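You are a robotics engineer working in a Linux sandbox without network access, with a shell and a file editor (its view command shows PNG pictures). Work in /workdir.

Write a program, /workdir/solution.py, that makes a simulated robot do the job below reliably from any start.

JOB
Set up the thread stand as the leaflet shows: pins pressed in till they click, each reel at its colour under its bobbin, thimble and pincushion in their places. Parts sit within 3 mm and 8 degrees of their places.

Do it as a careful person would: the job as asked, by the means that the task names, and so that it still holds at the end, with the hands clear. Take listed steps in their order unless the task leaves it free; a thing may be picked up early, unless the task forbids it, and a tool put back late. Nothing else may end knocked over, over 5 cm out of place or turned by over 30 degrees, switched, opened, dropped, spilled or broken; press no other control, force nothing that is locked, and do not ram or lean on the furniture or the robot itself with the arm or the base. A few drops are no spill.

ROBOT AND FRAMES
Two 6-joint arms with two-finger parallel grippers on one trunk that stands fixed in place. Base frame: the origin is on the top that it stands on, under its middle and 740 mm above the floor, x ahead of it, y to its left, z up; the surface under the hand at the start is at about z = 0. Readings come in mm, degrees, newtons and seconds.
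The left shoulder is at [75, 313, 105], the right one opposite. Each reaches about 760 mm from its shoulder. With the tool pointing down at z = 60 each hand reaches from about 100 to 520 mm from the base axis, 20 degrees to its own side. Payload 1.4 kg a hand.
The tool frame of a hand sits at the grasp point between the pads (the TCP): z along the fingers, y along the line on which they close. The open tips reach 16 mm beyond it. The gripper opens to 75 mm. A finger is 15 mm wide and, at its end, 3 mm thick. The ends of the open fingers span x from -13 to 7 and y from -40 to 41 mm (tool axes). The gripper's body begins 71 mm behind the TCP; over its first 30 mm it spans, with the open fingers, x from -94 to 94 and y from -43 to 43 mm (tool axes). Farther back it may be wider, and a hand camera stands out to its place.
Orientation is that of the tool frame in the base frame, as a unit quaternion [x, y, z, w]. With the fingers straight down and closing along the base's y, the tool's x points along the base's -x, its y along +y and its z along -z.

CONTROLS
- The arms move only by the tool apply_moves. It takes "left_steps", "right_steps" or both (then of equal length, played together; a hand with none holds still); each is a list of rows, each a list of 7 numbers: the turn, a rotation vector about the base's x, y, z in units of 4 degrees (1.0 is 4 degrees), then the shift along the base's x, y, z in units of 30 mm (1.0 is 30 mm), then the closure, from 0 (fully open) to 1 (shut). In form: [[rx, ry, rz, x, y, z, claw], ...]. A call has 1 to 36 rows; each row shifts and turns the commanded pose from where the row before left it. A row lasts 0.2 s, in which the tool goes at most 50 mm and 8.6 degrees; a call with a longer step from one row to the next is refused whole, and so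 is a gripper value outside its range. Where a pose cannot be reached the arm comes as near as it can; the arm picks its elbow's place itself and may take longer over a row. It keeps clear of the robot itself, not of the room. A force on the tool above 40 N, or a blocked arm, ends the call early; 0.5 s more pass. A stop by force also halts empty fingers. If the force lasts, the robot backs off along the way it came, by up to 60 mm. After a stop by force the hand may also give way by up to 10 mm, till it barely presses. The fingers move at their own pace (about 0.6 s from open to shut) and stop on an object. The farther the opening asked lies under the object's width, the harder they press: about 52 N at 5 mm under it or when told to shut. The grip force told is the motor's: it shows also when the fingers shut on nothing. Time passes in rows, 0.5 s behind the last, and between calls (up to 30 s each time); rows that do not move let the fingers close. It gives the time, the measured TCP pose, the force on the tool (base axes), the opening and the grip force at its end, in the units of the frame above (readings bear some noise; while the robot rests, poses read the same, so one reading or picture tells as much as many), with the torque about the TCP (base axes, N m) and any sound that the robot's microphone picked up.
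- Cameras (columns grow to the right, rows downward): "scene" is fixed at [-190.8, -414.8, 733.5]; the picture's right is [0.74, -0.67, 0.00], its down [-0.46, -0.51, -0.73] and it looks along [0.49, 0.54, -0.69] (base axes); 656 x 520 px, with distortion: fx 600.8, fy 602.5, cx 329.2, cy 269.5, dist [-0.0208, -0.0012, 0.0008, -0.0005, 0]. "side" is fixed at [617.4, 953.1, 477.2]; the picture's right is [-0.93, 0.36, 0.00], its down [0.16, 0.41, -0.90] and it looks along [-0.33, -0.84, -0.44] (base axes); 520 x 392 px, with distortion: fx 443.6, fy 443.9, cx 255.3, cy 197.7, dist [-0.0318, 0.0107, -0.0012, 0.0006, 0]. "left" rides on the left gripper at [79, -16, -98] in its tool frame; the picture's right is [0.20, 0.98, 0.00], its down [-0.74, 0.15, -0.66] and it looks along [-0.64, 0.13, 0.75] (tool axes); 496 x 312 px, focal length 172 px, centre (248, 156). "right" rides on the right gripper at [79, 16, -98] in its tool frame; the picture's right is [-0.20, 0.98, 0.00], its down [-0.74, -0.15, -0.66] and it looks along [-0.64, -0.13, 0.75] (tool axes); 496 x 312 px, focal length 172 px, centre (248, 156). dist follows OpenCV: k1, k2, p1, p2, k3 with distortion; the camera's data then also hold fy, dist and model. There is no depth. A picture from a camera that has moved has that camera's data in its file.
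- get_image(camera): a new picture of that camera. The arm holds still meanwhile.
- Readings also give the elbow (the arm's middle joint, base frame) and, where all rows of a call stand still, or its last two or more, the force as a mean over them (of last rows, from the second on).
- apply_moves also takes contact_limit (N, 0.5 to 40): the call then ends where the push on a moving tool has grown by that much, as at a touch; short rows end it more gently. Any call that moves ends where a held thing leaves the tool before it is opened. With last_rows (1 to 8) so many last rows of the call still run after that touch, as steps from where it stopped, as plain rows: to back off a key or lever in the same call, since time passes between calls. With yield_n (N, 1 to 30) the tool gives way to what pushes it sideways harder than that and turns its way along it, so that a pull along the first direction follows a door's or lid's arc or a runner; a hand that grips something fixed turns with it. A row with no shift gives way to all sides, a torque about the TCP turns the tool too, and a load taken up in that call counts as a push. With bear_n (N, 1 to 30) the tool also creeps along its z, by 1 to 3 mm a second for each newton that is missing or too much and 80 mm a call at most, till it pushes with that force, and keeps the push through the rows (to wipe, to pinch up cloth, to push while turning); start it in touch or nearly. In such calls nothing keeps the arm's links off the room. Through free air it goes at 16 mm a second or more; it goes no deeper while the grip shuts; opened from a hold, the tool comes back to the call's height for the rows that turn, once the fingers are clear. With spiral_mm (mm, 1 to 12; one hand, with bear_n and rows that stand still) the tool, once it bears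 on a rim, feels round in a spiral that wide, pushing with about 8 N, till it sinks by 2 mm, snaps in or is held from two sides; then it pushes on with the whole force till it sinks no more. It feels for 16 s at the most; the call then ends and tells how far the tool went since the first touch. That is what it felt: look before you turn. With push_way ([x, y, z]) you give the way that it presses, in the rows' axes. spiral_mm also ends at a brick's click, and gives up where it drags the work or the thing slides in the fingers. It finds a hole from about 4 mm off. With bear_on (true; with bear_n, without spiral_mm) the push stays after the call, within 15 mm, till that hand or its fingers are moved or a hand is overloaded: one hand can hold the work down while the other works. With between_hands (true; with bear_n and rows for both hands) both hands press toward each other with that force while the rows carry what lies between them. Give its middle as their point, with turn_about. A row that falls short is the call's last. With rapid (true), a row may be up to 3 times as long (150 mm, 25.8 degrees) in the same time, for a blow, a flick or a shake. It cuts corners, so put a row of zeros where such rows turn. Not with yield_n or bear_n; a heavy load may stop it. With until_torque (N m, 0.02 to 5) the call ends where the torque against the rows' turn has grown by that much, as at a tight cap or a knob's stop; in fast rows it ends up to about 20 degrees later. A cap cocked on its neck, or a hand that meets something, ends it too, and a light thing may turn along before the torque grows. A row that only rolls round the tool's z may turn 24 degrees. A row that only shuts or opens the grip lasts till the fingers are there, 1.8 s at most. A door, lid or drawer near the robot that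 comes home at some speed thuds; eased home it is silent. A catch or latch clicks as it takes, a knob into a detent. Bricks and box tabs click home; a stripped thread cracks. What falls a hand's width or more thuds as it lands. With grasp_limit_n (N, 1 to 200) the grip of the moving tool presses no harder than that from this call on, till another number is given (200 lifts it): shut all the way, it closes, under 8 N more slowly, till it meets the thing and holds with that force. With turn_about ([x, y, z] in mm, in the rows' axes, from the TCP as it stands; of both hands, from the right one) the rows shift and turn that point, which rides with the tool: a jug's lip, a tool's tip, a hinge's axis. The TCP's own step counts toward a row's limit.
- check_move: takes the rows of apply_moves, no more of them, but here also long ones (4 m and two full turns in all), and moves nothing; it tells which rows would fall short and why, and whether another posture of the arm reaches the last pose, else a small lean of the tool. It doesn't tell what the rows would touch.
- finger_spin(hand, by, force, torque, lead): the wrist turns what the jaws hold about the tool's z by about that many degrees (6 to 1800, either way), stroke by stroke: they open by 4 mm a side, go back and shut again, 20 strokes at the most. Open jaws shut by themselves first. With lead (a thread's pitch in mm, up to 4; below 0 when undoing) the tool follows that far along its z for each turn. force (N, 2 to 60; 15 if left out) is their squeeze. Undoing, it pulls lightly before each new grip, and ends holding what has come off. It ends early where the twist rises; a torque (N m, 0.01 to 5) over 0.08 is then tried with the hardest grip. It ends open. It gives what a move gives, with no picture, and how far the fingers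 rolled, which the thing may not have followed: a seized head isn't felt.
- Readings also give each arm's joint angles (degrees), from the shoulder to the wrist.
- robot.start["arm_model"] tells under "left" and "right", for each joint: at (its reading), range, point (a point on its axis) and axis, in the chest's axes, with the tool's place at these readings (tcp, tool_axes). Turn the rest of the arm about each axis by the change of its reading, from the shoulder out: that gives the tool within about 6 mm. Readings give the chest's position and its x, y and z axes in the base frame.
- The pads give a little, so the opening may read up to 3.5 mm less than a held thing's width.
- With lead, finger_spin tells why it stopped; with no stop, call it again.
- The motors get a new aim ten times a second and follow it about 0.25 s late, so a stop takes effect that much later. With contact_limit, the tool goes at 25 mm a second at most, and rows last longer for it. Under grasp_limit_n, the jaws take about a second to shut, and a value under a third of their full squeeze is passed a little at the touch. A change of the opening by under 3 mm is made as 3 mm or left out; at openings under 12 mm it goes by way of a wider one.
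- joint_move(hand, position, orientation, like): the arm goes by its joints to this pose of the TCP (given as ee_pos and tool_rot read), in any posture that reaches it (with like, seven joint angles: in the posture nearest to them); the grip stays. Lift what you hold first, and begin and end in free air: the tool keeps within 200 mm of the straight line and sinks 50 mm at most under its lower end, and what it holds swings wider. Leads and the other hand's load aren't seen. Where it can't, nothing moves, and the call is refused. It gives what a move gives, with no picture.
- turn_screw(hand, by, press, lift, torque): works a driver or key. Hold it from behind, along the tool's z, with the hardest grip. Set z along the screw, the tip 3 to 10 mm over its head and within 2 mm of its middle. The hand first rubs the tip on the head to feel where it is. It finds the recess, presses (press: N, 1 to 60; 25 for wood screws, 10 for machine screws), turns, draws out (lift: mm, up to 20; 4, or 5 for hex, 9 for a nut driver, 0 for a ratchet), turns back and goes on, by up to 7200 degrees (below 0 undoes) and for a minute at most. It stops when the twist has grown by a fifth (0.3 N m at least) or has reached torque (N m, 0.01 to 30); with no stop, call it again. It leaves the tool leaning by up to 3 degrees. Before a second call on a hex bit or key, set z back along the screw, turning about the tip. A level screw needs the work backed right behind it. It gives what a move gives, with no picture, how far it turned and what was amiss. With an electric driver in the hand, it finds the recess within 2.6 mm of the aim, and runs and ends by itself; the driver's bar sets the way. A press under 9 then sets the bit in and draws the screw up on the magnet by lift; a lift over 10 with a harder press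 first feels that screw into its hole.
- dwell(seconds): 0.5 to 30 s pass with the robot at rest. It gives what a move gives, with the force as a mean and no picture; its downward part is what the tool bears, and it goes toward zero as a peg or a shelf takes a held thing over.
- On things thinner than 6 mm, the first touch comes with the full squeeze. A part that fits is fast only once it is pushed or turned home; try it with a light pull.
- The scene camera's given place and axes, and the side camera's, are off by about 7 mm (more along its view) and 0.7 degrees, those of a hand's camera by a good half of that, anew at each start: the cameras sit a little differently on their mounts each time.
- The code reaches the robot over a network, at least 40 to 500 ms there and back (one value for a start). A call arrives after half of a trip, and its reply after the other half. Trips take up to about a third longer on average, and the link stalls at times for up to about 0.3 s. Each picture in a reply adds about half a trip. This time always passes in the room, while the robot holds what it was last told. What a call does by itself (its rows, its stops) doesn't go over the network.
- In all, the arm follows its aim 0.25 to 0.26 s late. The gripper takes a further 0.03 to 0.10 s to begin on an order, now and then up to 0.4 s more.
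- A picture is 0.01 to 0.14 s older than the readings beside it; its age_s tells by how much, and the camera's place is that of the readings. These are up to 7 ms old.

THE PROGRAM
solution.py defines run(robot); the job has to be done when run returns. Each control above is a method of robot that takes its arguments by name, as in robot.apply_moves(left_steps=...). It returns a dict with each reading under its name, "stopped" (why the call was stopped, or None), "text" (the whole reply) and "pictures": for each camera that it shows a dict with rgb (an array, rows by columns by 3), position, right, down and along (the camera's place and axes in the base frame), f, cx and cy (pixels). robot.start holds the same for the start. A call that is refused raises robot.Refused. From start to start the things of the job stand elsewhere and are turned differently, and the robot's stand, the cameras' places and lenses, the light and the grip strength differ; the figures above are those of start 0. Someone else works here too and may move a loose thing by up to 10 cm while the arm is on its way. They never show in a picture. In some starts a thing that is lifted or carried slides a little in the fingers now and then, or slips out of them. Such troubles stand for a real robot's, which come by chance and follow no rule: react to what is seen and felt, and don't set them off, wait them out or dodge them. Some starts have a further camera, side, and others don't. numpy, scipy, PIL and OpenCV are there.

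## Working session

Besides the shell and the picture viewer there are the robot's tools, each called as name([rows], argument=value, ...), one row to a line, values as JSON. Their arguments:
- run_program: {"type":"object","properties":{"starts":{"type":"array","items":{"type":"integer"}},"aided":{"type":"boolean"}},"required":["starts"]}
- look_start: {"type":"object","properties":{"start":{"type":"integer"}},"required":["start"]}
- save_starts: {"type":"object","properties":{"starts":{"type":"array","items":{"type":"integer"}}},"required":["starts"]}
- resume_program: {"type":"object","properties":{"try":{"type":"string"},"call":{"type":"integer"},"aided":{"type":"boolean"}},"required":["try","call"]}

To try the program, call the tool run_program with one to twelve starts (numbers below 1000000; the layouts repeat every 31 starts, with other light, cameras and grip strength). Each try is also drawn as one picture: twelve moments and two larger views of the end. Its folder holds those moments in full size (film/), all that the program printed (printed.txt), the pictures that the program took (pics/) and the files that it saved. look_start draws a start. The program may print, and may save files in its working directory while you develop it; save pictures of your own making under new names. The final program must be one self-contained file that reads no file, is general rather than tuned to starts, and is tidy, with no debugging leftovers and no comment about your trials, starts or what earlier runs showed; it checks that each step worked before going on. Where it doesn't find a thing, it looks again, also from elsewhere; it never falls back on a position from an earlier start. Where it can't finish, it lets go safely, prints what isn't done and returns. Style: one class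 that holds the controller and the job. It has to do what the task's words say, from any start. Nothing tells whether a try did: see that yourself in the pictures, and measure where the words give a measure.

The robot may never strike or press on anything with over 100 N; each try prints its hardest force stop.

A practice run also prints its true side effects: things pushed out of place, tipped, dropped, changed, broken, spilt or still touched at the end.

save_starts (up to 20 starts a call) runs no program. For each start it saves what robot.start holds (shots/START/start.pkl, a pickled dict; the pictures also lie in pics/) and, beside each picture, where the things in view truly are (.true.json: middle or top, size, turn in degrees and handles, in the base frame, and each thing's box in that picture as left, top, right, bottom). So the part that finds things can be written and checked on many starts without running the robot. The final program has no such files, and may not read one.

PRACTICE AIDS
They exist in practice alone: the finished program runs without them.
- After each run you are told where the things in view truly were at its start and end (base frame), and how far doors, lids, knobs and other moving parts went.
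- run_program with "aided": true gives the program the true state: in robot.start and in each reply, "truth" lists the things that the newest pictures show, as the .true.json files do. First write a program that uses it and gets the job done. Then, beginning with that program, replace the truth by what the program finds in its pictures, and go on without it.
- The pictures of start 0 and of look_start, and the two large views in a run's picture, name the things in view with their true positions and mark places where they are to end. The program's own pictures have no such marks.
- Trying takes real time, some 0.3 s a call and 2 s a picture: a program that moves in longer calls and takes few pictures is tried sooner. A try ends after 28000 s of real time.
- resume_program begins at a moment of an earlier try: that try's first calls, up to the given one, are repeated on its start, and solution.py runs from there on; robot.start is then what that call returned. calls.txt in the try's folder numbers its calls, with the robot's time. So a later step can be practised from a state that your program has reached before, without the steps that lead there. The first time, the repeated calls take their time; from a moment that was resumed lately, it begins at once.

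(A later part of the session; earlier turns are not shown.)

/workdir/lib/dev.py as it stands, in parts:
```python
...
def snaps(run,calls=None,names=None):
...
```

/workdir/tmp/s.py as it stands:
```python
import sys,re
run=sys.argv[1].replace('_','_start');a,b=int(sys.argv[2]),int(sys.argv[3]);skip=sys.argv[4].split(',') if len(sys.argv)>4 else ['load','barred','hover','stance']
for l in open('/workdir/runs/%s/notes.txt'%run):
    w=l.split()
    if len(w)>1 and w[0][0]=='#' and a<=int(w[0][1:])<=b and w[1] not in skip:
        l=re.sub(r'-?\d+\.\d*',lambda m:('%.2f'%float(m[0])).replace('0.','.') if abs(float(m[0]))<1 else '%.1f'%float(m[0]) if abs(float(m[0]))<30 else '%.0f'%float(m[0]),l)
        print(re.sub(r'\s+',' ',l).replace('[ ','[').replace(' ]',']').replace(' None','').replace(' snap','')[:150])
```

```bash
cd /workdir && cat tmp/v.py; cat lib/dev.py; cat src/dev.py; ls runs/049_start312 | head; ls runs/049_start312/pics | sed -n '1,400p' | awk -F_ '$1>=686 && $1<=790' | grep png | tr '\n' ' '
```

```text
import sys;sys.path[:0]=['/workdir/lib']
from dev import *
run=sys.argv[1];calls=list(map(int,sys.argv[2].split(',')));box=tuple(map(int,sys.argv[3].split(','))) if len(sys.argv)>3 else None;sc=float(sys.argv[4]) if len(sys.argv)>4 else 1.3
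ims=[]
for J,name,pic in snaps(run,calls):
    v=J.look(name);im=draw(J,v,sc if name in SIDES else sc*.6,box if name in SIDES else None,solids=False) if os.environ.get('RAW')!='1' else cv2.resize(pic['rgb'][box[1]:box[3],box[0]:box[2]] if box and name in SIDES else pic['rgb'],None,fx=sc,fy=sc,interpolation=cv2.INTER_CUBIC)
    cv2.putText(im,f'{J.n} {name}',(5,18),0,.6,(255,255,0),2);ims.append(im)
H,W=max(i.shape[0] for i in ims),max(i.shape[1] for i in ims);n=max(1,min(len(ims),int(1950//W)))
ims=[np.pad(i,((0,H-i.shape[0]),(0,W-i.shape[1]),(0,0))) for i in ims];ims+=[0*ims[0]]*(-len(ims)%n)
cv2.imwrite('tmp/a.png',np.concatenate([np.concatenate(ims[k:k+n],1) for k in range(0,len(ims),n)])[...,::-1])
import sys,glob,pickle,json,time,os
sys.path[:0]=['/workdir/lib','/workdir/tmp']
def source(): return ''.join(open(f).read() for f in sorted(glob.glob('/workdir/src/[0-9]*.py')))
if not os.path.exists('/workdir/tmp/sol.py') or open('/workdir/tmp/sol.py').read()!=source(): open('/workdir/tmp/sol%d'%os.getpid(),'w').write(source());os.replace('/workdir/tmp/sol%d'%os.getpid(),'/workdir/tmp/sol.py')
from sol import *
from cam import show
from tr import truth
np.set_printoptions(precision=2,suppress=True,linewidth=170)
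def poly(im,px,s,col,o=(0,0)):
    px=px[np.isfinite(px[:,0])]
    if len(px)>2: cv2.polylines(im,[np.round(cv2.convexHull(((px-o+.5)*s-.5).astype(np.float32))*16).astype(np.int32)],True,col,1,cv2.LINE_AA,4)
def draw(J,v,s=1,box=None,solids=True):
    im=np.clip(v.image,0,255).astype(np.uint8);m=v.arms.copy()
    for f in v.fingers.values(): m|=f
    o=np.array(box[:2] if box else (0,0))
    if box: im=im[box[1]:box[3],box[0]:box[2]];m=m[box[1]:box[3],box[0]:box[2]]
    im=cv2.resize(im,None,fx=s,fy=s,interpolation=cv2.INTER_CUBIC);m=cv2.resize(m,im.shape[1::-1],interpolation=cv2.INTER_NEAREST)
    cv2.drawContours(im,cv2.findContours(m,cv2.RETR_LIST,cv2.CHAIN_APPROX_NONE)[0],-1,(255,128,0),1)
    if solids:
      for ow,so in zip(*J.solids(J.parts)): poly(im,project(v,prism_corners(so)),s,(0,200,255),o)
    for t in J.things:
        if t.frame.known or t.hand:
            seen=any(t is u for u in getattr(v,'seen',[]))
            for _,_,px in J.outline(v,t,*J.pose_of(t)): poly(im,px,s,(0,255,0) if seen else (255,0,255) if t.hand else (255,0,0),o)
    return im
def tname(t): return {'reel':f'{t.colour} cotton reel','bobbin':f'{t.colour} wound bobbin','pincushion':'red pincushion','thimble':'steel thimble'}.get(t.kind)
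def rundir(n): return '/workdir/runs/'+(n if 'start' in n else n.replace('_','_start'))
def snaps(run,calls=None,names=None):
    d=rundir(run)
    files=sorted([f for f in glob.glob(d+'/pics/*.png') if not os.path.basename(f).startswith('000_')],key=lambda f:int(os.path.basename(f).split('_')[0]))
    gi=[int(l.split()[0]) for l in open(d+'/calls.txt') if 'get_image' in l];fmap=dict(zip(gi[::-1],files[::-1]))
    if len(files)<len(gi):
        gi=[n for n,nm,_,_ in logof(run)[0] if nm=='get_image'];fmap=dict(zip(gi[::-1],files[::-1]))
    with open(d+'/snaps.pkl','rb') as f:
        while True:
            try: n,name,pic,st,tr=pickle.load(f)
            except Exception: return
            if calls is not None and n not in calls or names and name not in names: continue
            fn=fmap.get(n,'') if n else f'{d}/pics/000_{name}.png'
            if not os.path.exists(fn): continue
            pic['rgb']=cv2.imread(fn)[...,::-1].copy()
            J=ThreadStandJob.__new__(ThreadStandJob);J.__dict__=st;J.n=n;J.truth=tr
            J.robot=Record(get_image=lambda camera,p=pic:{'pictures':{camera:p}},n=n)
            yield J,name,pic
def logof(run): return pickle.load(open(rundir(run)+'/log.pkl','rb'))


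import pickle, time, traceback, os
np.set_printoptions(precision=2, suppress=True, linewidth=200)
class Spy:
    def __init__(s, robot): s.r, s.n, s.start, s.Refused, s.truth, s.log = robot, 0, robot.start, robot.Refused, None, []
    def __getattr__(s, name):
        def call(**k):
            s.n += 1
            t = time.time(); r = getattr(s.r, name)(**k); r['real'] = time.time() - t
            if name == 'get_image' and r.get('truth'): s.truth = r['truth']
            s.log.append((s.n, name, k, {a: b for a, b in r.items() if a != 'pictures'}))
            return r
        return call
class Dev(ThreadStandJob):
    def __init__(s, robot):
        s.out = open('notes.txt', 'w'); s.snaps = open('snaps.pkl', 'wb'); s.t0 = time.time()
        super().__init__(Spy(robot))
    def note(s, *w):
        f = lambda a: '%.2f' % a if isinstance(a, float) else '(' + ' '.join(map(f, a)) + ')' if isinstance(a, tuple) else str(a)
        print('#%d' % s.robot.n, *map(f, w), file=s.out, flush=True)
    def recover(s, hand):
        try: super().recover(hand)
        except Exception as e: s.note('MORE', repr(e)[:200]); raise
    def attempt(s, step, *a):
        def inner(*a):
            try: return step(*a)
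            except (RuntimeError, s.robot.Refused): raise
            except Exception: print(traceback.format_exc()[-700:]); raise
        return super().attempt(inner, *a)
    def dump(s): return {k: v for k, v in s.__dict__.items() if k not in ('robot', 'out', 'snaps', 'reply')}
    def view_of(s, name, picture):
        pickle.dump((s.robot.n, name, {k: v for k, v in picture.items() if k != 'rgb'}, s.dump(), s.robot.truth), s.snaps)
        return super().view_of(name, picture)
    def restore(s, path, call):
        with open(path, 'rb') as f:
            while True:
                n, _, _, d, _ = pickle.load(f)
                if n == call: break
        s.__dict__.update(d); s.robot.n = n; s.t0 = time.time()
    def go(s):
        try: s.main()
        except Exception: print(traceback.format_exc()[-900:])
        s.note('real', time.time() - s.t0, 'cpu', time.process_time(), 'MB', __import__('resource').getrusage(0).ru_maxrss // 1000)
        pickle.dump((s.robot.log, s.dump()), open('log.pkl', 'wb')); s.snaps.close()
    def main(s): s.work()
def run(robot): Dev(robot).go()
calls.txt
film
film.png
log.pkl
notes.txt
pics
printed.txt
snaps.pkl
solution.py
```

```bash
cd /workdir && python - <<'E'
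import sys;sys.path[:0]=['lib']
from dev import *
print([(J.n,name) for J,name,pic in snaps('049_312',range(655,800))])
E
python tmp/s.py 049_312 630 692 | cut -c1-200; sed -n 195,232p src/3_vision.py
```

```text
[(657, 'left'), (659, 'left'), (661, 'left'), (664, 'left'), (667, 'left'), (677, 'left'), (681, 'left'), (683, 'left'), (685, 'left'), (688, 'left'), (696, 'left'), (699, 'left'), (702, 'left'), (703, 'scene'), (704, 'side'), (711, 'left'), (714, 'left'), (717, 'left'), (720, 'left'), (723, 'left'), (726, 'left'), (729, 'left'), (732, 'left'), (735, 'left'), (740, 'right'), (743, 'right'), (746, 'right'), (749, 'right'), (752, 'right'), (756, 'right'), (759, 'scene'), (760, 'side'), (764, 'left'), (767, 'left'), (771, 'left'), (777, 'right'), (780, 'right'), (784, 'right'), (791, 'left'), (794, 'left'), (798, 'left'), (799, 'scene')]
#631 take 23.0 0 [-.23 .97 -.71] 
#635 take 0 0 [-.09 .04 -.35] 
#636 shut 16.6 
#648 dab [-.20 -.94 8.8] [.90, -.30, .30] 
#649 down [.33 -1.6 2.1] [-.20, -.50, 1.5] 
#649 seated [.33 -1.6 2.1] [-.13 .98 -.13] 355 
#652 placed the thimble 0 
#652 confirm the thimble [-.72 -.49 .00] 1.2 
#656 plan the pincushion 6.0 left [.14 .11 -.98] [.00 .00 1.0] 57 [231 432 .00] [.00 .00 1.0] 
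#659 take 29.0 0 [-.92 .24 -.14] 
#661 take 0 0 [-1.1 -.07 -.17] 
#662 shut 40 
#677 placed the pincushion 0 
#680 plan the pincushion 6.3 left [.14 .11 -.98] [.00 .00 1.0] 57 [354 224 .00] [.00 .00 1.0] 
#683 take 29.0 0 [-1.2 -.08 -.64] 
#685 take 0 0 [.24 -.31 .42] 
#686 shut 39 
#690 TROUBLE RuntimeError('it left the fingers') stopped in row 15 (left hand): the held thing left the tool; the commanded pose is now the measured o
            if len(points) < 7:
                return None
            pixels = project(view, points)
            offset, strength = self.trace(view, pixels, normals, reach)
            nudged = points + 0.01 * (slack[:, None, :3] + np.cross(slack[:, None, 3:], points - pivot))
            slope = ((project(view, nudged) - pixels) * normals).sum(-1).T / 0.01
            step, noise = np.zeros(len(slack)), 0.3 * np.sqrt(max(len(points) / 14, 1))
            for width in (reach, 0.8, 0.5, 0.5):
                weight = strength / (1 + ((offset - slope @ step) / width) ** 2) / noise ** 2
                scatter = np.linalg.inv(slope.T * weight @ slope + np.eye(len(slack)))
                step = scatter @ (slope.T * weight @ offset - amounts)
            amounts = amounts + step
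        foot, axis = posed(amounts)
        lever = slack[:, :3] + np.cross(slack[:, 3:], foot + axis * thing.height / 2 - pivot)
        return Record(foot=foot, axis=axis, scatter=lever.T @ scatter @ lever, amounts=amounts,
                      support=np.mean(strength * (np.abs(offset - slope @ step) < 0.7)))

    def measure(self, view, thing, foot, axis, reach, room):
        """Looks for a thing near an expected pose; gives how well it matched and the fit, if any.

        From afar, any white edge over the table has the colours of a thimble, so its outline has to be plainer.
        """
        clear = self.clear_of(view, thing, foot, axis, *room)
        match = self.locate(view, thing, foot, axis, reach, clear)
        if match.visible < 0.36 or match.quality < 0.45:
            return match, None
        middle = match.foot + axis * thing.height / 2
        sight = middle - view.place
        slack = np.zeros((5, 6))
        slack[:2, :3], slack[2, :3] = across(unit(sight)) * length(sight) * 4 / view.focal[0], 0.06 * sight
        slack[3:, 3:] = across(axis) * DEG if standing(axis) else [8 * DEG * UP, DEG * np.cross(axis, UP)]
        fit = self.fit(view, thing, match.foot, axis, clear, slack, middle)
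        distant = standing(axis) and foot[2] < 12 and length(sight) > 170
        least = {"mast": 0.8, "thimble": 0.55 if distant else 0.35}.get(thing.kind, 0.35)
        sound = fit and fit.support > least and abs(fit.amounts[2]) < 4
        if sound:
            fit.worth = match.quality * match.visible
        return match, fit if sound else None
```

```bash
cd /workdir && python tmp/v.py 049_312 688,696,699,702,703,704,764,767,771,777,780,784
```

```text
(no output)
```

View /workdir/tmp/a.png

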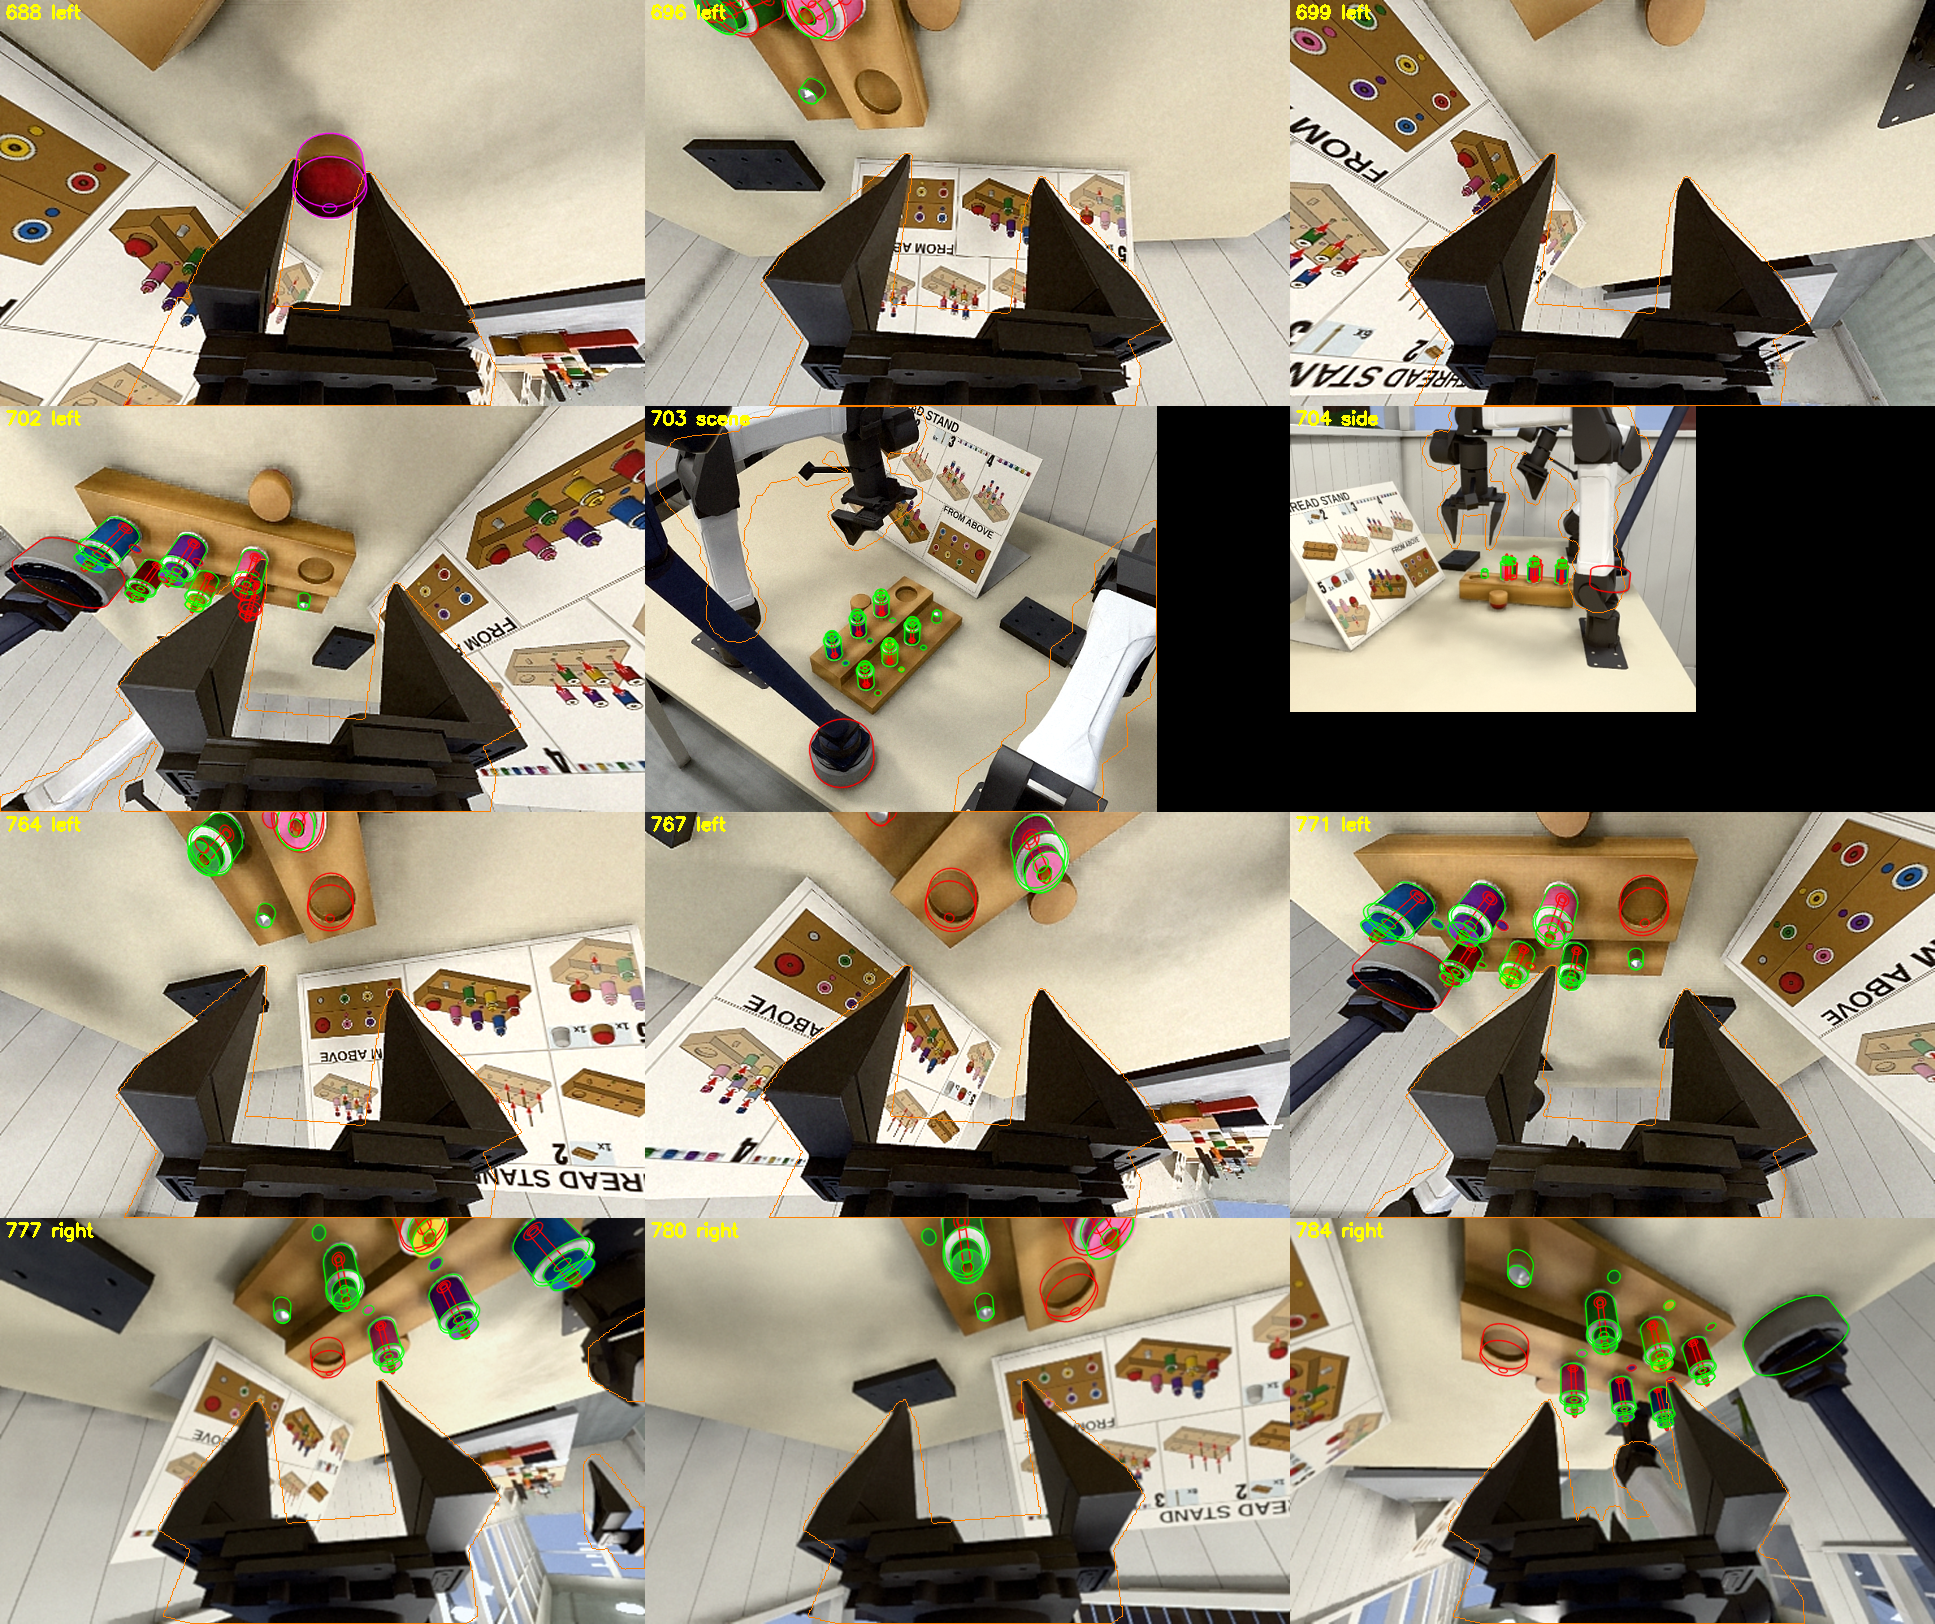

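```bash
cd /workdir && sed -n 1,140p src/0_head.py
```

```text
"""Sets up the thread stand: pins, reels, bobbins, pincushion and thimble.

One Kalman filter holds the errors of the arms and cameras and the places of all things. Every
picture corrects it, and every move is planned from it. Lengths are in mm, angles in radians.
"""
import contextlib
import itertools
import re
from types import SimpleNamespace as Record

import cv2
import numpy as np
from scipy.sparse.csgraph import dijkstra
from scipy.spatial.transform import Rotation

DEG = np.pi / 180
UP = np.array([0.0, 0.0, 1.0])

# The arms. Joint angles are counted so that the same chain serves both of them.
SIDES = {"left": 1, "right": -1}
LINKS = np.array([[20, 0, 105], [0, 0, 264], [245, 0, 60], [0, 0, -74], [0, 0, 0], [-44, 0, -166.25]])
AXES = (2, 1, 1, 1, 0, 2)
MASSES = np.array([1.2, 1.0, 0.4, 0.4, 0.7])
LIMITS = np.radians([[-148, -88, -88, -178, -88, -118], [148, 118, 85, -2, 88, 118]])
PLAY = np.radians([0.32, 0.62, 0.46, 0.38, 0.38, 0.45])
JERK = np.radians([0.05, 0.1, 0.13, 0.18, 0.18, 0.18])
STIFFNESS = np.array([80, 80, 80, 10, 10, 10.0])
FOLDED, RAISED = np.radians([[0, -33, 20, -10, 0, 0], [0, -4, -4, -12, 0, 0]])
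DOWN = np.diag([-1.0, 1.0, -1.0])
FULL_GAP = 75.0

# An arm's share of the filter: joint offsets, sag, backlash, camera mount, what these leave over, the shift of its
# base, and errors that grow with the joints' angles. Whatever the offsets are, the TCP is about where it reads when
# the arm is at home.
OFFSET, SAG, LASH, MOUNT, WOBBLE = slice(0, 6), slice(6, 10), 10, slice(11, 17), slice(17, 23)
BASE, GAIN = slice(23, 26), slice(26, 30)
ARM_MEAN = np.r_[np.zeros(6), np.radians([0.0, 0.1, 0.5, 1.5, -0.15]), np.zeros(12), 2, 0, 3, np.zeros(4)]
ARM_SPREAD = np.r_[np.radians([0.7, 0.9, 1.1, 2.7, 2.2, 2.5, 0.25, 0.3, 0.8, 1.5, 0.08]), 3.5, 2.5, 3.7,
                   np.radians([0.4] * 3 + [0.08, 0.11, 0.11, 0.16, 0.16, 0.16]), 3, 3, 4,
                   np.radians([0.2, 0.35, 0.35, 0.35])]
HOME = np.radians([0, 26, -16, -9, 0, 0])

# Colour classes after white balance: range of hue and least saturation.
TABLE_COLOUR = np.array([200.0, 192.0, 168.0])
HUES = {"red": (-11, 18, 0.18), "yellow": (39.5, 64, 0.36), "green": (66, 175, 0.13), "blue": (185, 238, 0.16),
        "purple": (240, 305, 0.13), "pink": (-58, -5, 0.13), "wood": (20, 41, 0.38)}
COLOURS = ("red", "yellow", "green", "blue", "purple", "pink")

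# Round things: convex parts from bottom to top, each a colour class and its (radius, height) rings. Some parts show
# only when a thing is not in its usual position, and some look different when it has toppled.
SHAPES = {
    "reel": [("own", [(13.9, 3.2), (13.9, 39.7)]), ("white", [(15, 39.7), (15, 42)]), (None, [(4.2, 42)])],
    "bobbin": [("own", [(10.15, 0.1), (10.15, 11.9)]), ("own", [(10.4, 11.9)]), (None, [(3.8, 11.9)])],
    "pincushion": [("wood", [(20.7, 0), (20.7, 19.4)]), ("red", [(19.4, 19.4), (20.5, 24.9), (14.6, 33), (4, 36)]),
                   (None, [(3.6, 37.6)])],
    "thimble": [("dull", [(9.2, 0.3), (8, 17.8)]), ("steel", [(8, 17.8), (5.9, 20.8), (0.5, 21.7)])],
    "pin": [("brass", [(5.5, 14.5), (5.5, 15.2)]), ("brass", [(2.5, 15.2), (2.5, 74.2), (1.4, 77.8)])],
    "dot": [("own", [(5.4, 0)])],
    "hole": [("shade", [(3.2, 0)])],
    "mast": [("odd", [(49.7, 4.5), (49.7, 43)])],
}
BARE = {"pin": [("brass", [(2.2, 0), (2.5, 1), (2.5, 14.5)])], "reel": [("white", [(15, 0), (15, 2.3)])],
        "thimble": [("dark", [(7.3, 0)])]}
TOPPLED = {"white": None, "dull": "glint", "steel": "glint"}
SIZES = {"reel": (15, 42), "bobbin": (10.5, 12), "pincushion": (21, 37), "thimble": (9.5, 22),
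         "pin": (3, 79), "dot": (5.4, 0), "hole": (3.2, 0), "mast": (49.7, 45)}

# How a thing is taken: its width between the pads, how far over its foot the fingers end when it stands,
# how far from its foot they take it when it lies, and how much higher they may end where room is short.
GRIPS = {"pin": (5, 46, 50, 14), "reel": (29, 19, 27, 11), "bobbin": (21, 2.5, 6, 4), "pincushion": (41, 14, 14, 1),
         "thimble": (18, 5, 10, 5)}
ALIKE = ("reel", "bobbin")
GRIP_SLACK = np.array([0.8, 0.6, 0.8, DEG, 1.5 * DEG, DEG])
YAWS, TILTS = np.arange(0, 360, 7.5) * DEG, np.arange(-50, 66, 5) * DEG

# Where a hand looks around: bearing and distance from its shoulder, turn and tilt of the tool.
LOOKOUTS = [(-70, 200, 0, 10), (-50, 230, -85, 8), (-35, 230, 0, 10), (-25, 330, 0, 25), (-15, 240, 85, 8),
            (5, 230, 0, 10), (5, 230, -85, 8), (15, 320, 0, 25), (45, 230, 0, 10), (60, 230, 85, 8), (85, 230, 0, 10)]

# The directions in which a wall may stand.
BEARINGS = np.array([[np.cos(angle), np.sin(angle), 0] for angle in np.arange(-105, 106, 15) * DEG])

# Places in the frames of the stand and of the pins' holder.
HOLES = np.array([[x, y, z] for y, z in ((-33, 24), (41, 48)) for x in (-105, -40, 25)], float)
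DOTS = HOLES + [0, -27, 0.5]
RECESS, PEG = np.array([97.0, 37.0, 38.0]), np.array([97.0, -37.0, 24.0])
SOCKETS = np.array([[x, y, 8] for y in (-25, 25) for x in (-50, 0, 50)], float)

# How a thing goes on: its foot's height over the surface when seated, how far over that it enters,
# and how far off the middle it still finds its way.
FITS = {"pin": (-14, 14, 1.3), "reel": (1.5, 63.5, 2.2), "bobbin": (43.5, 21.5, 1.9), "pincushion": (0, 10, 1.4),
        "thimble": (0, 14, 2.2)}
STEEPEST = {"pin": 51 * DEG, "bobbin": 33 * DEG, "thimble": 38 * DEG}
PIN_SLOPE = -0.05
LEAFLET_LEAN = 28 * DEG
MAST_LEAN = -0.33
DETOUR, CRAMPED = 25.0, 7.0


def require(condition, trouble):
    """Breaks off the step in hand unless a check holds."""
    if not condition:
        raise RuntimeError(trouble)


def turn(axis, angle):
    """Rotation matrices about one coordinate axis."""
    angle = np.asarray(angle, float)
    i, j = (axis + 1) % 3, (axis + 2) % 3
    matrix = np.zeros(angle.shape + (3, 3))
    matrix[..., axis, axis] = 1
    matrix[..., i, i] = matrix[..., j, j] = np.cos(angle)
    matrix[..., j, i], matrix[..., i, j] = np.sin(angle), -np.sin(angle)
    return matrix


def spin(vector):
    return Rotation.from_rotvec(vector).as_matrix()


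def spin_of(matrix):
    return Rotation.from_matrix(matrix).as_rotvec()


def length(vectors):
    return np.linalg.norm(vectors, axis=-1)


def unit(vectors):
    return vectors / np.maximum(length(vectors), 1e-9)[..., None]


def standing(axis):
    return bool(axis[2] > 0.97)


def inclined(heading, rise):
    """An axis in the upright plane through another, with a given upward part."""
    return unit(heading * [1, 1, 0]) * np.sqrt(1 - rise ** 2) + rise * UP
```

```bash
cd /workdir && cat src/2_room.py
```

```text
    # ---------------------------------------------------------------- the room

    def solids(self, leave_out=()):
        """What stands on the table, as prisms, with the frame or thing that each belongs to."""
        found = [(None, solid) for solid in body_solids(map(self.base, SIDES))]

        def block(frame, middle, top, half, **more):
            if frame.known:
                x, y, _ = self.in_frame(frame, np.array([*middle, 0]))
                found.append((frame, prism(x, y, top, half=half, yaw=self.state[frame.slot][2], **more)))

        block(self.stand, (0, 0), 24, (135, 73.5))
        block(self.stand, (0, 36.5), 48, (135, 37), bottom=24)
        block(self.stand, PEG[:2], 38, (0, 0), radius=5.5, bottom=24)
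        block(self.holder, (0, 0), 20, (75, 45))
        block(self.leaflet, (72, 0), 139, (72, 213), slope=1 / np.tan(LEAFLET_LEAN))
        block(self.leaflet, (190, 0), 139, (46, 213), slope=-3.0)
        for thing in self.parts:
            if thing.frame.known and not thing.hand and thing not in leave_out:
                foot, axis = self.pose_of(thing)
                x, y, z = foot + axis * thing.height / 2
                rise = abs(axis[2]) * thing.height / 2 + length(axis[:2]) * thing.radius
                half = length(axis[:2]) * thing.height / 2
                found.append((thing, prism(x, y, z + rise, thing.radius, (max(half - thing.radius / 2, 0), 0),
                                           np.arctan2(axis[1], axis[0]), z - rise)))
        return [owner for owner, _ in found], np.array([solid for _, solid in found])

    def widen(self, place, radius):
        """Takes it that no wall comes nearer to a place than a radius."""
        self.bounds = np.maximum(self.bounds, BEARINGS @ place + radius)

    def from_walls(self, balls):
        return (self.bounds - balls[..., :3] @ BEARINGS.T - balls[..., 3:]).min((-1, -2))

    def parking(self, hand, work=(0, 0)):
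        """The resting posture that is swung as far to the arm's own side as the walls and a place of work allow."""
        swings = np.outer([75, 60, 45, 30, 15, 0], [SIDES[hand] * DEG, 0, 0, 0, 0, 0])
        postures = np.r_[FOLDED + swings, RAISED + swings]
        balls = self.arm_balls(postures, shoulder(hand))[:, 2:]
        room = np.minimum((length(balls[..., :2] - work[:2]) - balls[..., 3]).min(1), 85)
        return postures[np.argmax(np.where((self.from_walls(balls) > 10) | (postures == FOLDED).all(1), room, -np.inf))]

    @staticmethod
    def arm_balls(joints, base):
        """Balls (x, y, z, radius) that cover an arm's links from the shoulder on; the last is for the hand."""
        places, axes, tool = chain(joints, base)
        balls = [(places[..., 1, :] + (places[..., 2, :] - places[..., 1, :]) * s, r)
                 for s, r in zip(span(0, 1, 1 / 6), (49, 41, 33, 34, 36, 52, 68))]
        balls += [(places[..., 2, :] + (places[..., 3, :] - places[..., 2, :]) * s, 48) for s in span(0.2, 1, 0.2)]
        balls += [(places[..., 4, :] + 78 * axes[..., 4, :], 38)]
        balls += [(places[..., 6, :] + tool @ [-44, 0, z], r) for z, r in ((-205, 44), (-166, 44), (-120, 34))]
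        balls += [(places[..., 6, :] + tool @ [-20, 0, -55], 105)]
        return np.stack([np.concatenate([p, np.full(p.shape[:-1] + (1,), r)], -1) for p, r in balls], -2)

    @staticmethod
    def hand_parts(hand, gap):
        """Points on the two fingers, the gripper's body and its camera, in the tool frame."""
        body = np.r_[grid(span(-92, 2, 8), span(-48, 48, 8), [-62]), grid([-92, 2], span(-48, 48, 8), [-75, -88]),
                     grid(span(-92, 2, 8), [-48, 48], [-75, -88])]
        eye, axes = camera_mount(hand)
        camera = np.r_[eye + grid(span(-12, 12, 6), span(-12, 12, 6), [-4, -26]) @ axes.T,
                       grid(span(0, 72, 8), [-10 * SIDES[hand]], [-112])]
        return [finger(gap, 1), finger(gap, -1), body, camera]

    @staticmethod
    def from_solids(points, balls, solids):
        """How far the points of a hand and the balls of its forearm, in several postures, are from solids."""
        links, tops = balls[:, 5:-1], solids[:, 7] + np.abs(solids[:, 8]) * solids[:, 3]
        tall = solids[tops > (links[..., 2] - links[..., 3]).min() - 40]
        least = (prism_distance(links[..., None, :3], tall) - links[..., 3:]).min((1, 2), initial=50)
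        low, high = points.min(1) - 35, points.max(1) + 35
        for solid, top in zip(solids, tops):
            extent = np.hypot(solid[3], solid[4]) + solid[5]
            close = ((low[:, :2] < solid[:2] + extent) & (high[:, :2] > solid[:2] - extent)).all(1)
            close &= (low[:, 2] < top) & (high[:, 2] > solid[6])
            if close.any():
                least[close] = np.minimum(least[close], prism_distance(points[close], solid).min(1))
        return least

    @staticmethod
    def from_arms(points, balls, far):
        """How far a hand is from its own upper arm, and hand and arm from the balls of the other arm."""
        least = (length(balls[:, 3:-1, None, :3] - far[:, :3]) - balls[:, 3:-1, None, 3] - far[:, 3]).min((1, 2))
        for ball in [*np.swapaxes(balls[:, :5], 0, 1), *np.broadcast_to(far[:, None], (len(far), len(balls), 4))]:
            close = length(ball[:, :3] - balls[:, -1, :3]) < 170 + ball[:, 3]
            apart = length(points[close, ::2] - ball[close, None, :3]).min(1) - ball[close, 3]
            least[close] = np.minimum(least[close], apart)
        return least

    def clearance(self, hand, joints, gap, work=None, load=None, leave_out=()):
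        """How far an arm, in each of several postures, stays from the table, the things and the robot.

        At a place of work, the fingertips may come close to its floor and the other arm counts as parked. The robot
        guards itself by its motors' readings, so the postures that these tell have to be clear of it as well.
        """
        def placed(postures, base, parts, step):
            place, tool = forward(postures, base)
            points = place[:, None] + np.concatenate(parts)[::step] @ np.swapaxes(tool, 1, 2)
            return points, self.arm_balls(postures, base)

        parts, other = self.hand_parts(hand, gap), other_than(hand)
        far, floor = (self.true_joints(other), 0) if work is None else (self.parking(other, work), work[2])
        if load:
            rings = grid(span(0, load.height, 6), np.arange(8) * np.pi / 4)
            parts.append(load.foot + rings[:, :1] * load.axis
                         + load.radius * np.c_[np.cos(rings[:, 1]), np.sin(rings[:, 1])] @ across(load.axis))
        points, balls = placed(self.motor_joints(hand, joints), shoulder(hand), parts[:4], 3)
        far_balls, bases = self.arm_balls(self.motor_joints(other, far), shoulder(other)), [*map(shoulder, SIDES)]
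        guarded = np.minimum(self.from_solids(points, balls, np.r_[body_solids(bases), skirts(bases)]),
                             self.from_arms(points, balls, far_balls))
        points, balls = placed(joints, self.base(hand), parts, 2 if work is None else 1)
        if work is not None:
            tips = points[:, :2 * len(parts[0]), 2]
            tips[(tips > floor + 1) & (tips < floor + 10)] = floor + 10
        return np.min([0.45 * guarded + 4.5, points[..., 2].min(1) - min(floor, 0), self.from_walls(balls),
                       self.from_solids(points, balls, self.solids(leave_out)[1]),
                       self.from_arms(points, balls, self.arm_balls(far, self.base(other)))], 0)

    def leeway(self, hand, joints):
        """How far postures are from the ends of the joints, a straight elbow and a wrist over the shoulder."""
        valid = np.isfinite(joints).all(-1)
        joints = np.nan_to_num(joints)
        motors = self.motor_joints(hand, joints) + self.arms[hand].bias
        margin = np.minimum(np.minimum(motors - LIMITS[0], LIMITS[1] - motors).min(-1), motors[..., 2] + 62 * DEG)
        wrist = chain(motors)[0][..., 4, :2]
        out = wrist[..., 0] * np.cos(motors[..., 0]) + wrist[..., 1] * np.sin(motors[..., 0])
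        return np.where(valid & (out > 70), margin, -1.0)

    # ---------------------------------------------------------------- plans

    def route(self, hand, goal, margin=16):
        """The postures of a short way to a goal posture that keeps clear of everything, or None."""
        arm, start = self.arms[hand], self.true_joints(hand)
        gap = arm.gap if arm.load else max(arm.gap, arm.opening)
        ends = np.array([start, goal])
        (end_places, end_tools), tight = forward(ends), self.clearance(hand, ends, gap, load=arm.load)
        bars = np.minimum(12 * DEG, 0.6 * length(self.motor_joints(hand, ends)[:, None] - arm.barred).min(0))

        def free(joints):
            away = length(forward(joints)[0][:, None] - end_places)
            needed = np.minimum(margin, (tight - 1.5 + 0.15 * away).min(1))
            barred = length(self.motor_joints(hand, joints)[:, None] - arm.barred) < bars
            return ((self.clearance(hand, joints, gap, load=arm.load) >= needed) & ~barred.any(1)
                    & (self.leeway(hand, joints) > min(DEG, self.leeway(hand, ends).min() - DEG)))

        def passable(first, last):
            line = np.linspace(first, last, int(np.abs(last - first).max() / (1.5 * DEG)) + 3)
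            return free(line[1::5]).all() and free(line).all()

        if passable(start, goal):
            return ends
        lifts = np.zeros((11, 6))
        lifts[:, 1:4] = np.radians([[-6, 0, 0], [-12, 0, 0], [-20, 0, 0], [-30, 0, 0], [0, -10, 0], [0, -22, 0],
                                    [-14, 10, 0], [-28, 18, 0], [-42, 22, 0], [8, -20, 8], [0, -12, -14]])
        shares = self.random.uniform(-0.15, 1.15, (90, 6))
        spread = start + shares * (goal - start)
        spread[:, 0] += self.random.normal(0, 12 * DEG, 90)
        spread[:, 1:4] = self.random.uniform(np.radians([-45, -35, -40]), np.radians([15, 25, -7]), (90, 3))
        asides = inverse(end_places + grid([-45, 0, 45], [-45, 0, 45], [25])[:, None], end_tools).reshape(-1, 6)
        nodes = np.r_[start + lifts, goal + lifts, asides[np.isfinite(asides).all(1)], spread, arm.trail]
        nodes = np.r_[ends, nodes[free(nodes)]]
        costs = length((nodes[:, None] - nodes) * [1, 1.2, 1.2, 0.7, 0.6, 0.4]) + 0.15
        costs[0, 1] = costs[1, 0] = 0
        checked = set()
        for _ in range(250):
            before = dijkstra(costs, indices=0, return_predecessors=True)[1]
            if before[1] < 0:
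                break
            way = [1]
            while way[0]:
                way.insert(0, before[way[0]])
            for a, b in zip(way, way[1:]):
                if (a, b) not in checked:
                    if not passable(nodes[a], nodes[b]):
                        costs[a, b] = costs[b, a] = 0
                        break
                    checked.add((a, b))
            else:
                return nodes[way]
        return None

    @staticmethod
    def floor_under(thing, foot, axis):
        return foot[2] + min(axis[2] * thing.height, 0) - thing.radius * length(axis[:2])

    def holds(self, thing, foot, axis, higher, aside, lean=0):
        """The ways to take a thing: the tool's axes by hold and yaw, and its foot and axis in the tool frame."""
        if standing(axis):
            tilts, height, below = TILTS, GRIPS[thing.kind][1] + higher, foot
            tools = attitude(YAWS, tilts[:, None], lean * DEG)
        else:
            tilts, height = np.tile(TILTS, 2), max(thing.radius - 9, 1.6) + min(higher, thing.radius / 3)
            below = foot + axis * (GRIPS[thing.kind][2] + aside * thing.height / 45)
            below[2] = max(below[2] - thing.radius - 2.5, self.floor_under(thing, foot, axis))
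            tools = attitude(np.arctan2(axis[1], axis[0]) + np.repeat([0, np.pi], len(TILTS)), tilts)[:, None]
        up = tools[:, 0, 2]
        pad = np.clip(-3 + 6 * np.clip(tilts / (40 * DEG), -1, 1) + aside, -10, 4)[:, None] * [1, 0, 0] + 11 * UP
        lowest = np.minimum(up @ [7, 0, 16], up @ [-13, 0, 16])
        feet = pad - up * (height + (pad * up).sum(1) - lowest)[:, None] + (foot - below) @ tools[:, 0]
        return tools, feet, axis @ tools[:, 0]

    @staticmethod
    def foot_first(thing, foot, axis):
        """Of a held thing whose ends are alike, counts the end that points out of the fingers as its foot."""
        flip = (axis[..., 2:] > 0) & (thing.kind in ALIKE)
        return foot + flip * axis * thing.height, np.where(flip, -axis, axis)

    def stances(self, hand, thing, tools, feet, foot, floor, rise, gap):
        """The cost of each hold and yaw for having a thing's foot at a place, and for lifting it off."""
        places = foot - (tools @ feet[:, None, :, None])[..., 0]
        low, high = self.posture(hand, places, tools), self.posture(hand, places + rise, tools)
        leeway = np.minimum(self.leeway(hand, low), self.leeway(hand, high))
        good, cost = leeway > 2.5 * DEG, np.full(leeway.shape, np.inf)
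        if good.any():
            beneath = [part for part in self.parts if part.done and length((self.pose_of(part)[0] - foot)[:2]) < 5]
            batches = np.array_split(np.r_[low[good], high[good]], good.sum() // 100 + 1)
            clear = np.concatenate([self.clearance(hand, joints, gap, np.r_[foot[:2], floor], None, [thing, *beneath])
                                    for joints in batches]).reshape(2, -1).min(0)
            cost[good] = (np.where(clear > 1.5, np.maximum(10 - clear, 0) ** 2 / 6, np.inf)
                          + np.maximum(7 - leeway[good] / DEG, 0) ** 2 / 12
                          + (low[good, 4] / (45 * DEG)) ** 2 + (low[good, 5] / (110 * DEG)) ** 2
                          + (np.maximum(-low[good, 2] - 30 * DEG, 0) / (25 * DEG)) ** 2)
        for used, tool, place in thing.tried:
            if used == hand and length(place - foot) < 15:
                cost += 8 * np.exp(-((tools - tool) ** 2).sum((-1, -2)) / 0.3)
        return cost

    def seatings(self, hand, thing, feet, ups, seat):
        """The costs and tool axes, by hold and yaw, for seating a thing with a direction of the tool upward.

        A camera that looks almost level cannot tell distances well, and does not see a pin's hole. The fingers hide
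        those of the stand's marks that lie straight beyond them, and those behind the camera are out of its sight.
        """
        tools, foot = turn(2, YAWS) @ (uprighting(ups @ DOWN) @ DOWN)[:, None], self.in_frame(seat.frame, seat.point)
        cost = self.stances(hand, thing, tools, feet, foot, foot[2] if seat.entry else -5, seat.rise * UP,
                            GRIPS[thing.kind][0] + 12)
        if seat.entry and (thing.kind == "pin" or thing.kind in STEEPEST and not thing.detours):
            cost[ups[:, 0] < -np.sin(STEEPEST[thing.kind])] = np.inf
        marks = self.in_frame(self.stand, HOLES) - foot + (22 - seat.rise) * UP
        hidden = unit(tools[..., 0] * [1, 1, 0]) @ unit(marks * [1, 1, 0]).T < -0.85
        hidden |= tools[..., 0] @ marks.T + feet[:, None, :1] > 68
        return cost + np.maximum(hidden.sum(-1) - 3, 0) * (seat.entry > 0), tools

    def plans(self, thing, foot, axis, seat):
        """The ways of taking a thing to a seat, if need be by way of the table, the best first.

        Where room is short, the hand opens less, comes in along its fingers, and takes the thing higher up or
        with the edge of its pads.
        """
        options, (width, _, _, higher) = [], GRIPS[thing.kind]
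        for extra, spare, run, *hold in ((0, 16, 0, 0, 0), (1, 14, 0.6, 0, 0), (2, 12, 1.5, 0, 0),
                                         (3, 10, 1.2, higher, 0), (6, 10, 1.5, 0, 8), (6, 10, 1.5, 0, -8)):
            if any(option.cost < extra + 1 for option in options):
                break
            tools, feet, axes = self.holds(thing, foot, axis, *hold)
            held_feet, held_axes = self.foot_first(thing, feet, axes)
            awkward = np.minimum(((np.arctan2(-held_axes[:, 0], -held_axes[:, 2]) - 10 * DEG) / (25 * DEG)) ** 2, 20)
            for hand in SIDES:
                found = self.reaches(hand, thing, foot, axis, tools, feet, width + spare, run)
                rows, onward = sorted({option.row for option in found}), np.zeros(len(feet))
                if rows:
                    onward[rows] = self.seatings(hand, thing, held_feet[rows], held_axes[rows], seat)[0].min(1)
                onward = np.minimum(onward, np.inf if thing.kind == "pin" and standing(axis) else DETOUR) + awkward
                for option in found:
                    option.onward = onward[option.row]
                    option.cost += extra + option.onward
                options += [option for option in found if np.isfinite(option.cost)]
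        return sorted(options, key=lambda option: option.cost)

    def reaches(self, hand, thing, foot, axis, tools, feet, gap, run):
        """Those of some holds that a hand can get to, on a slant with some run unless the thing is in a socket."""
        ways = backing(tools, run * (thing.frame is thing.own))
        cost = self.stances(hand, thing, tools, feet, foot, self.floor_under(thing, foot, axis),
                            self.lift(thing, axis) * ways, gap)
        good = np.isfinite(cost)
        eyes = foot + (tools @ (camera_mount(hand)[0] - feet)[:, None, :, None])[good][..., 0]
        sights = np.linspace(foot + axis * thing.height * 0.7, eyes, 12)[1:, :, None]
        cost[good] += 4 * (prism_distance(sights, self.solids([thing])[1]) < 0).any((0, 2))
        return [Record(cost=cost[i, j], thing=thing, hand=hand, row=i, tool=tools[i, j], hold=feet[i], way=ways[i, j],
                       gap=gap) for i, j in np.argwhere(good)]

    def extractions(self, thing, cost):
        """The ways of getting a cramped thing out: a bobbin under the shut fingers, a thimble between leaning ones."""
        (foot, axis), (width, height, _, higher), options = self.pose_of(thing), GRIPS[thing.kind], []
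        styles = {"bobbin": [(0, 1.2, thing.height - height, -8, 0)],
                  "thimble": [(width + spare, 0.45, higher + more, aside, lean) for lean in span(-30, 30, 10)
                              for spare, more, aside in ((14, 0, 0), (7, 2, 0), (7, 2, 8))]}
        for (gap, run, *hold), hand in itertools.product(styles.get(thing.kind, []) * standing(axis), SIDES):
            tools, feet, _ = self.holds(thing, foot, axis, *hold)
            rows = (TILTS < 0) | (gap > 0)
            options += self.reaches(hand, thing, foot, axis, tools[rows], feet[rows], gap, run)
        for option in options:
            option.cost += cost + 2 * (0 < option.gap < width + 10)
        return options

    @staticmethod
    def varied(options, count):
        """The best of some options one after the other, each unlike those before it."""
        costs, tools = np.array([option.cost for option in options]), np.array([option.tool for option in options])
        for _ in range(min(count, len(options))):
            best = costs.argmin()
            yield options[best]
            same = [option.hand == options[best].hand and option.thing is options[best].thing for option in options]
            costs += 5 * np.exp(-((tools - tools[best]) ** 2).sum((1, 2)) / 0.1) * same
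            costs[best] = np.inf

    @staticmethod
    def lift(thing, axis):
        """How far over its grip the hand stays while it travels."""
        return max(thing.height + 12, 52) - GRIPS[thing.kind][1] if standing(axis) else 45

    def free_spots(self, hand, goal):
        """Clear places on the table in easy reach of a hand, well apart, those near a goal first."""
        spots, chosen = grid(span(130, 430, 25), span(-420, 420, 25), [0]), []
        room = prism_distance(spots[:, None], self.solids()[1], flat=True).min(1)
        room = np.minimum(room, (self.bounds - spots @ BEARINGS.T).min(1) - 100)
        cost = (length(spots - goal) + 2 * np.abs(length(spots - shoulder(hand)) - 300) - 4 * np.minimum(room, 90))
        for spot in spots[room > 40][np.argsort(cost[room > 40])]:
            if len(chosen) < 10 and all(length(spot - other) > 70 for other in chosen):
                chosen.append(spot)
        return chosen
```

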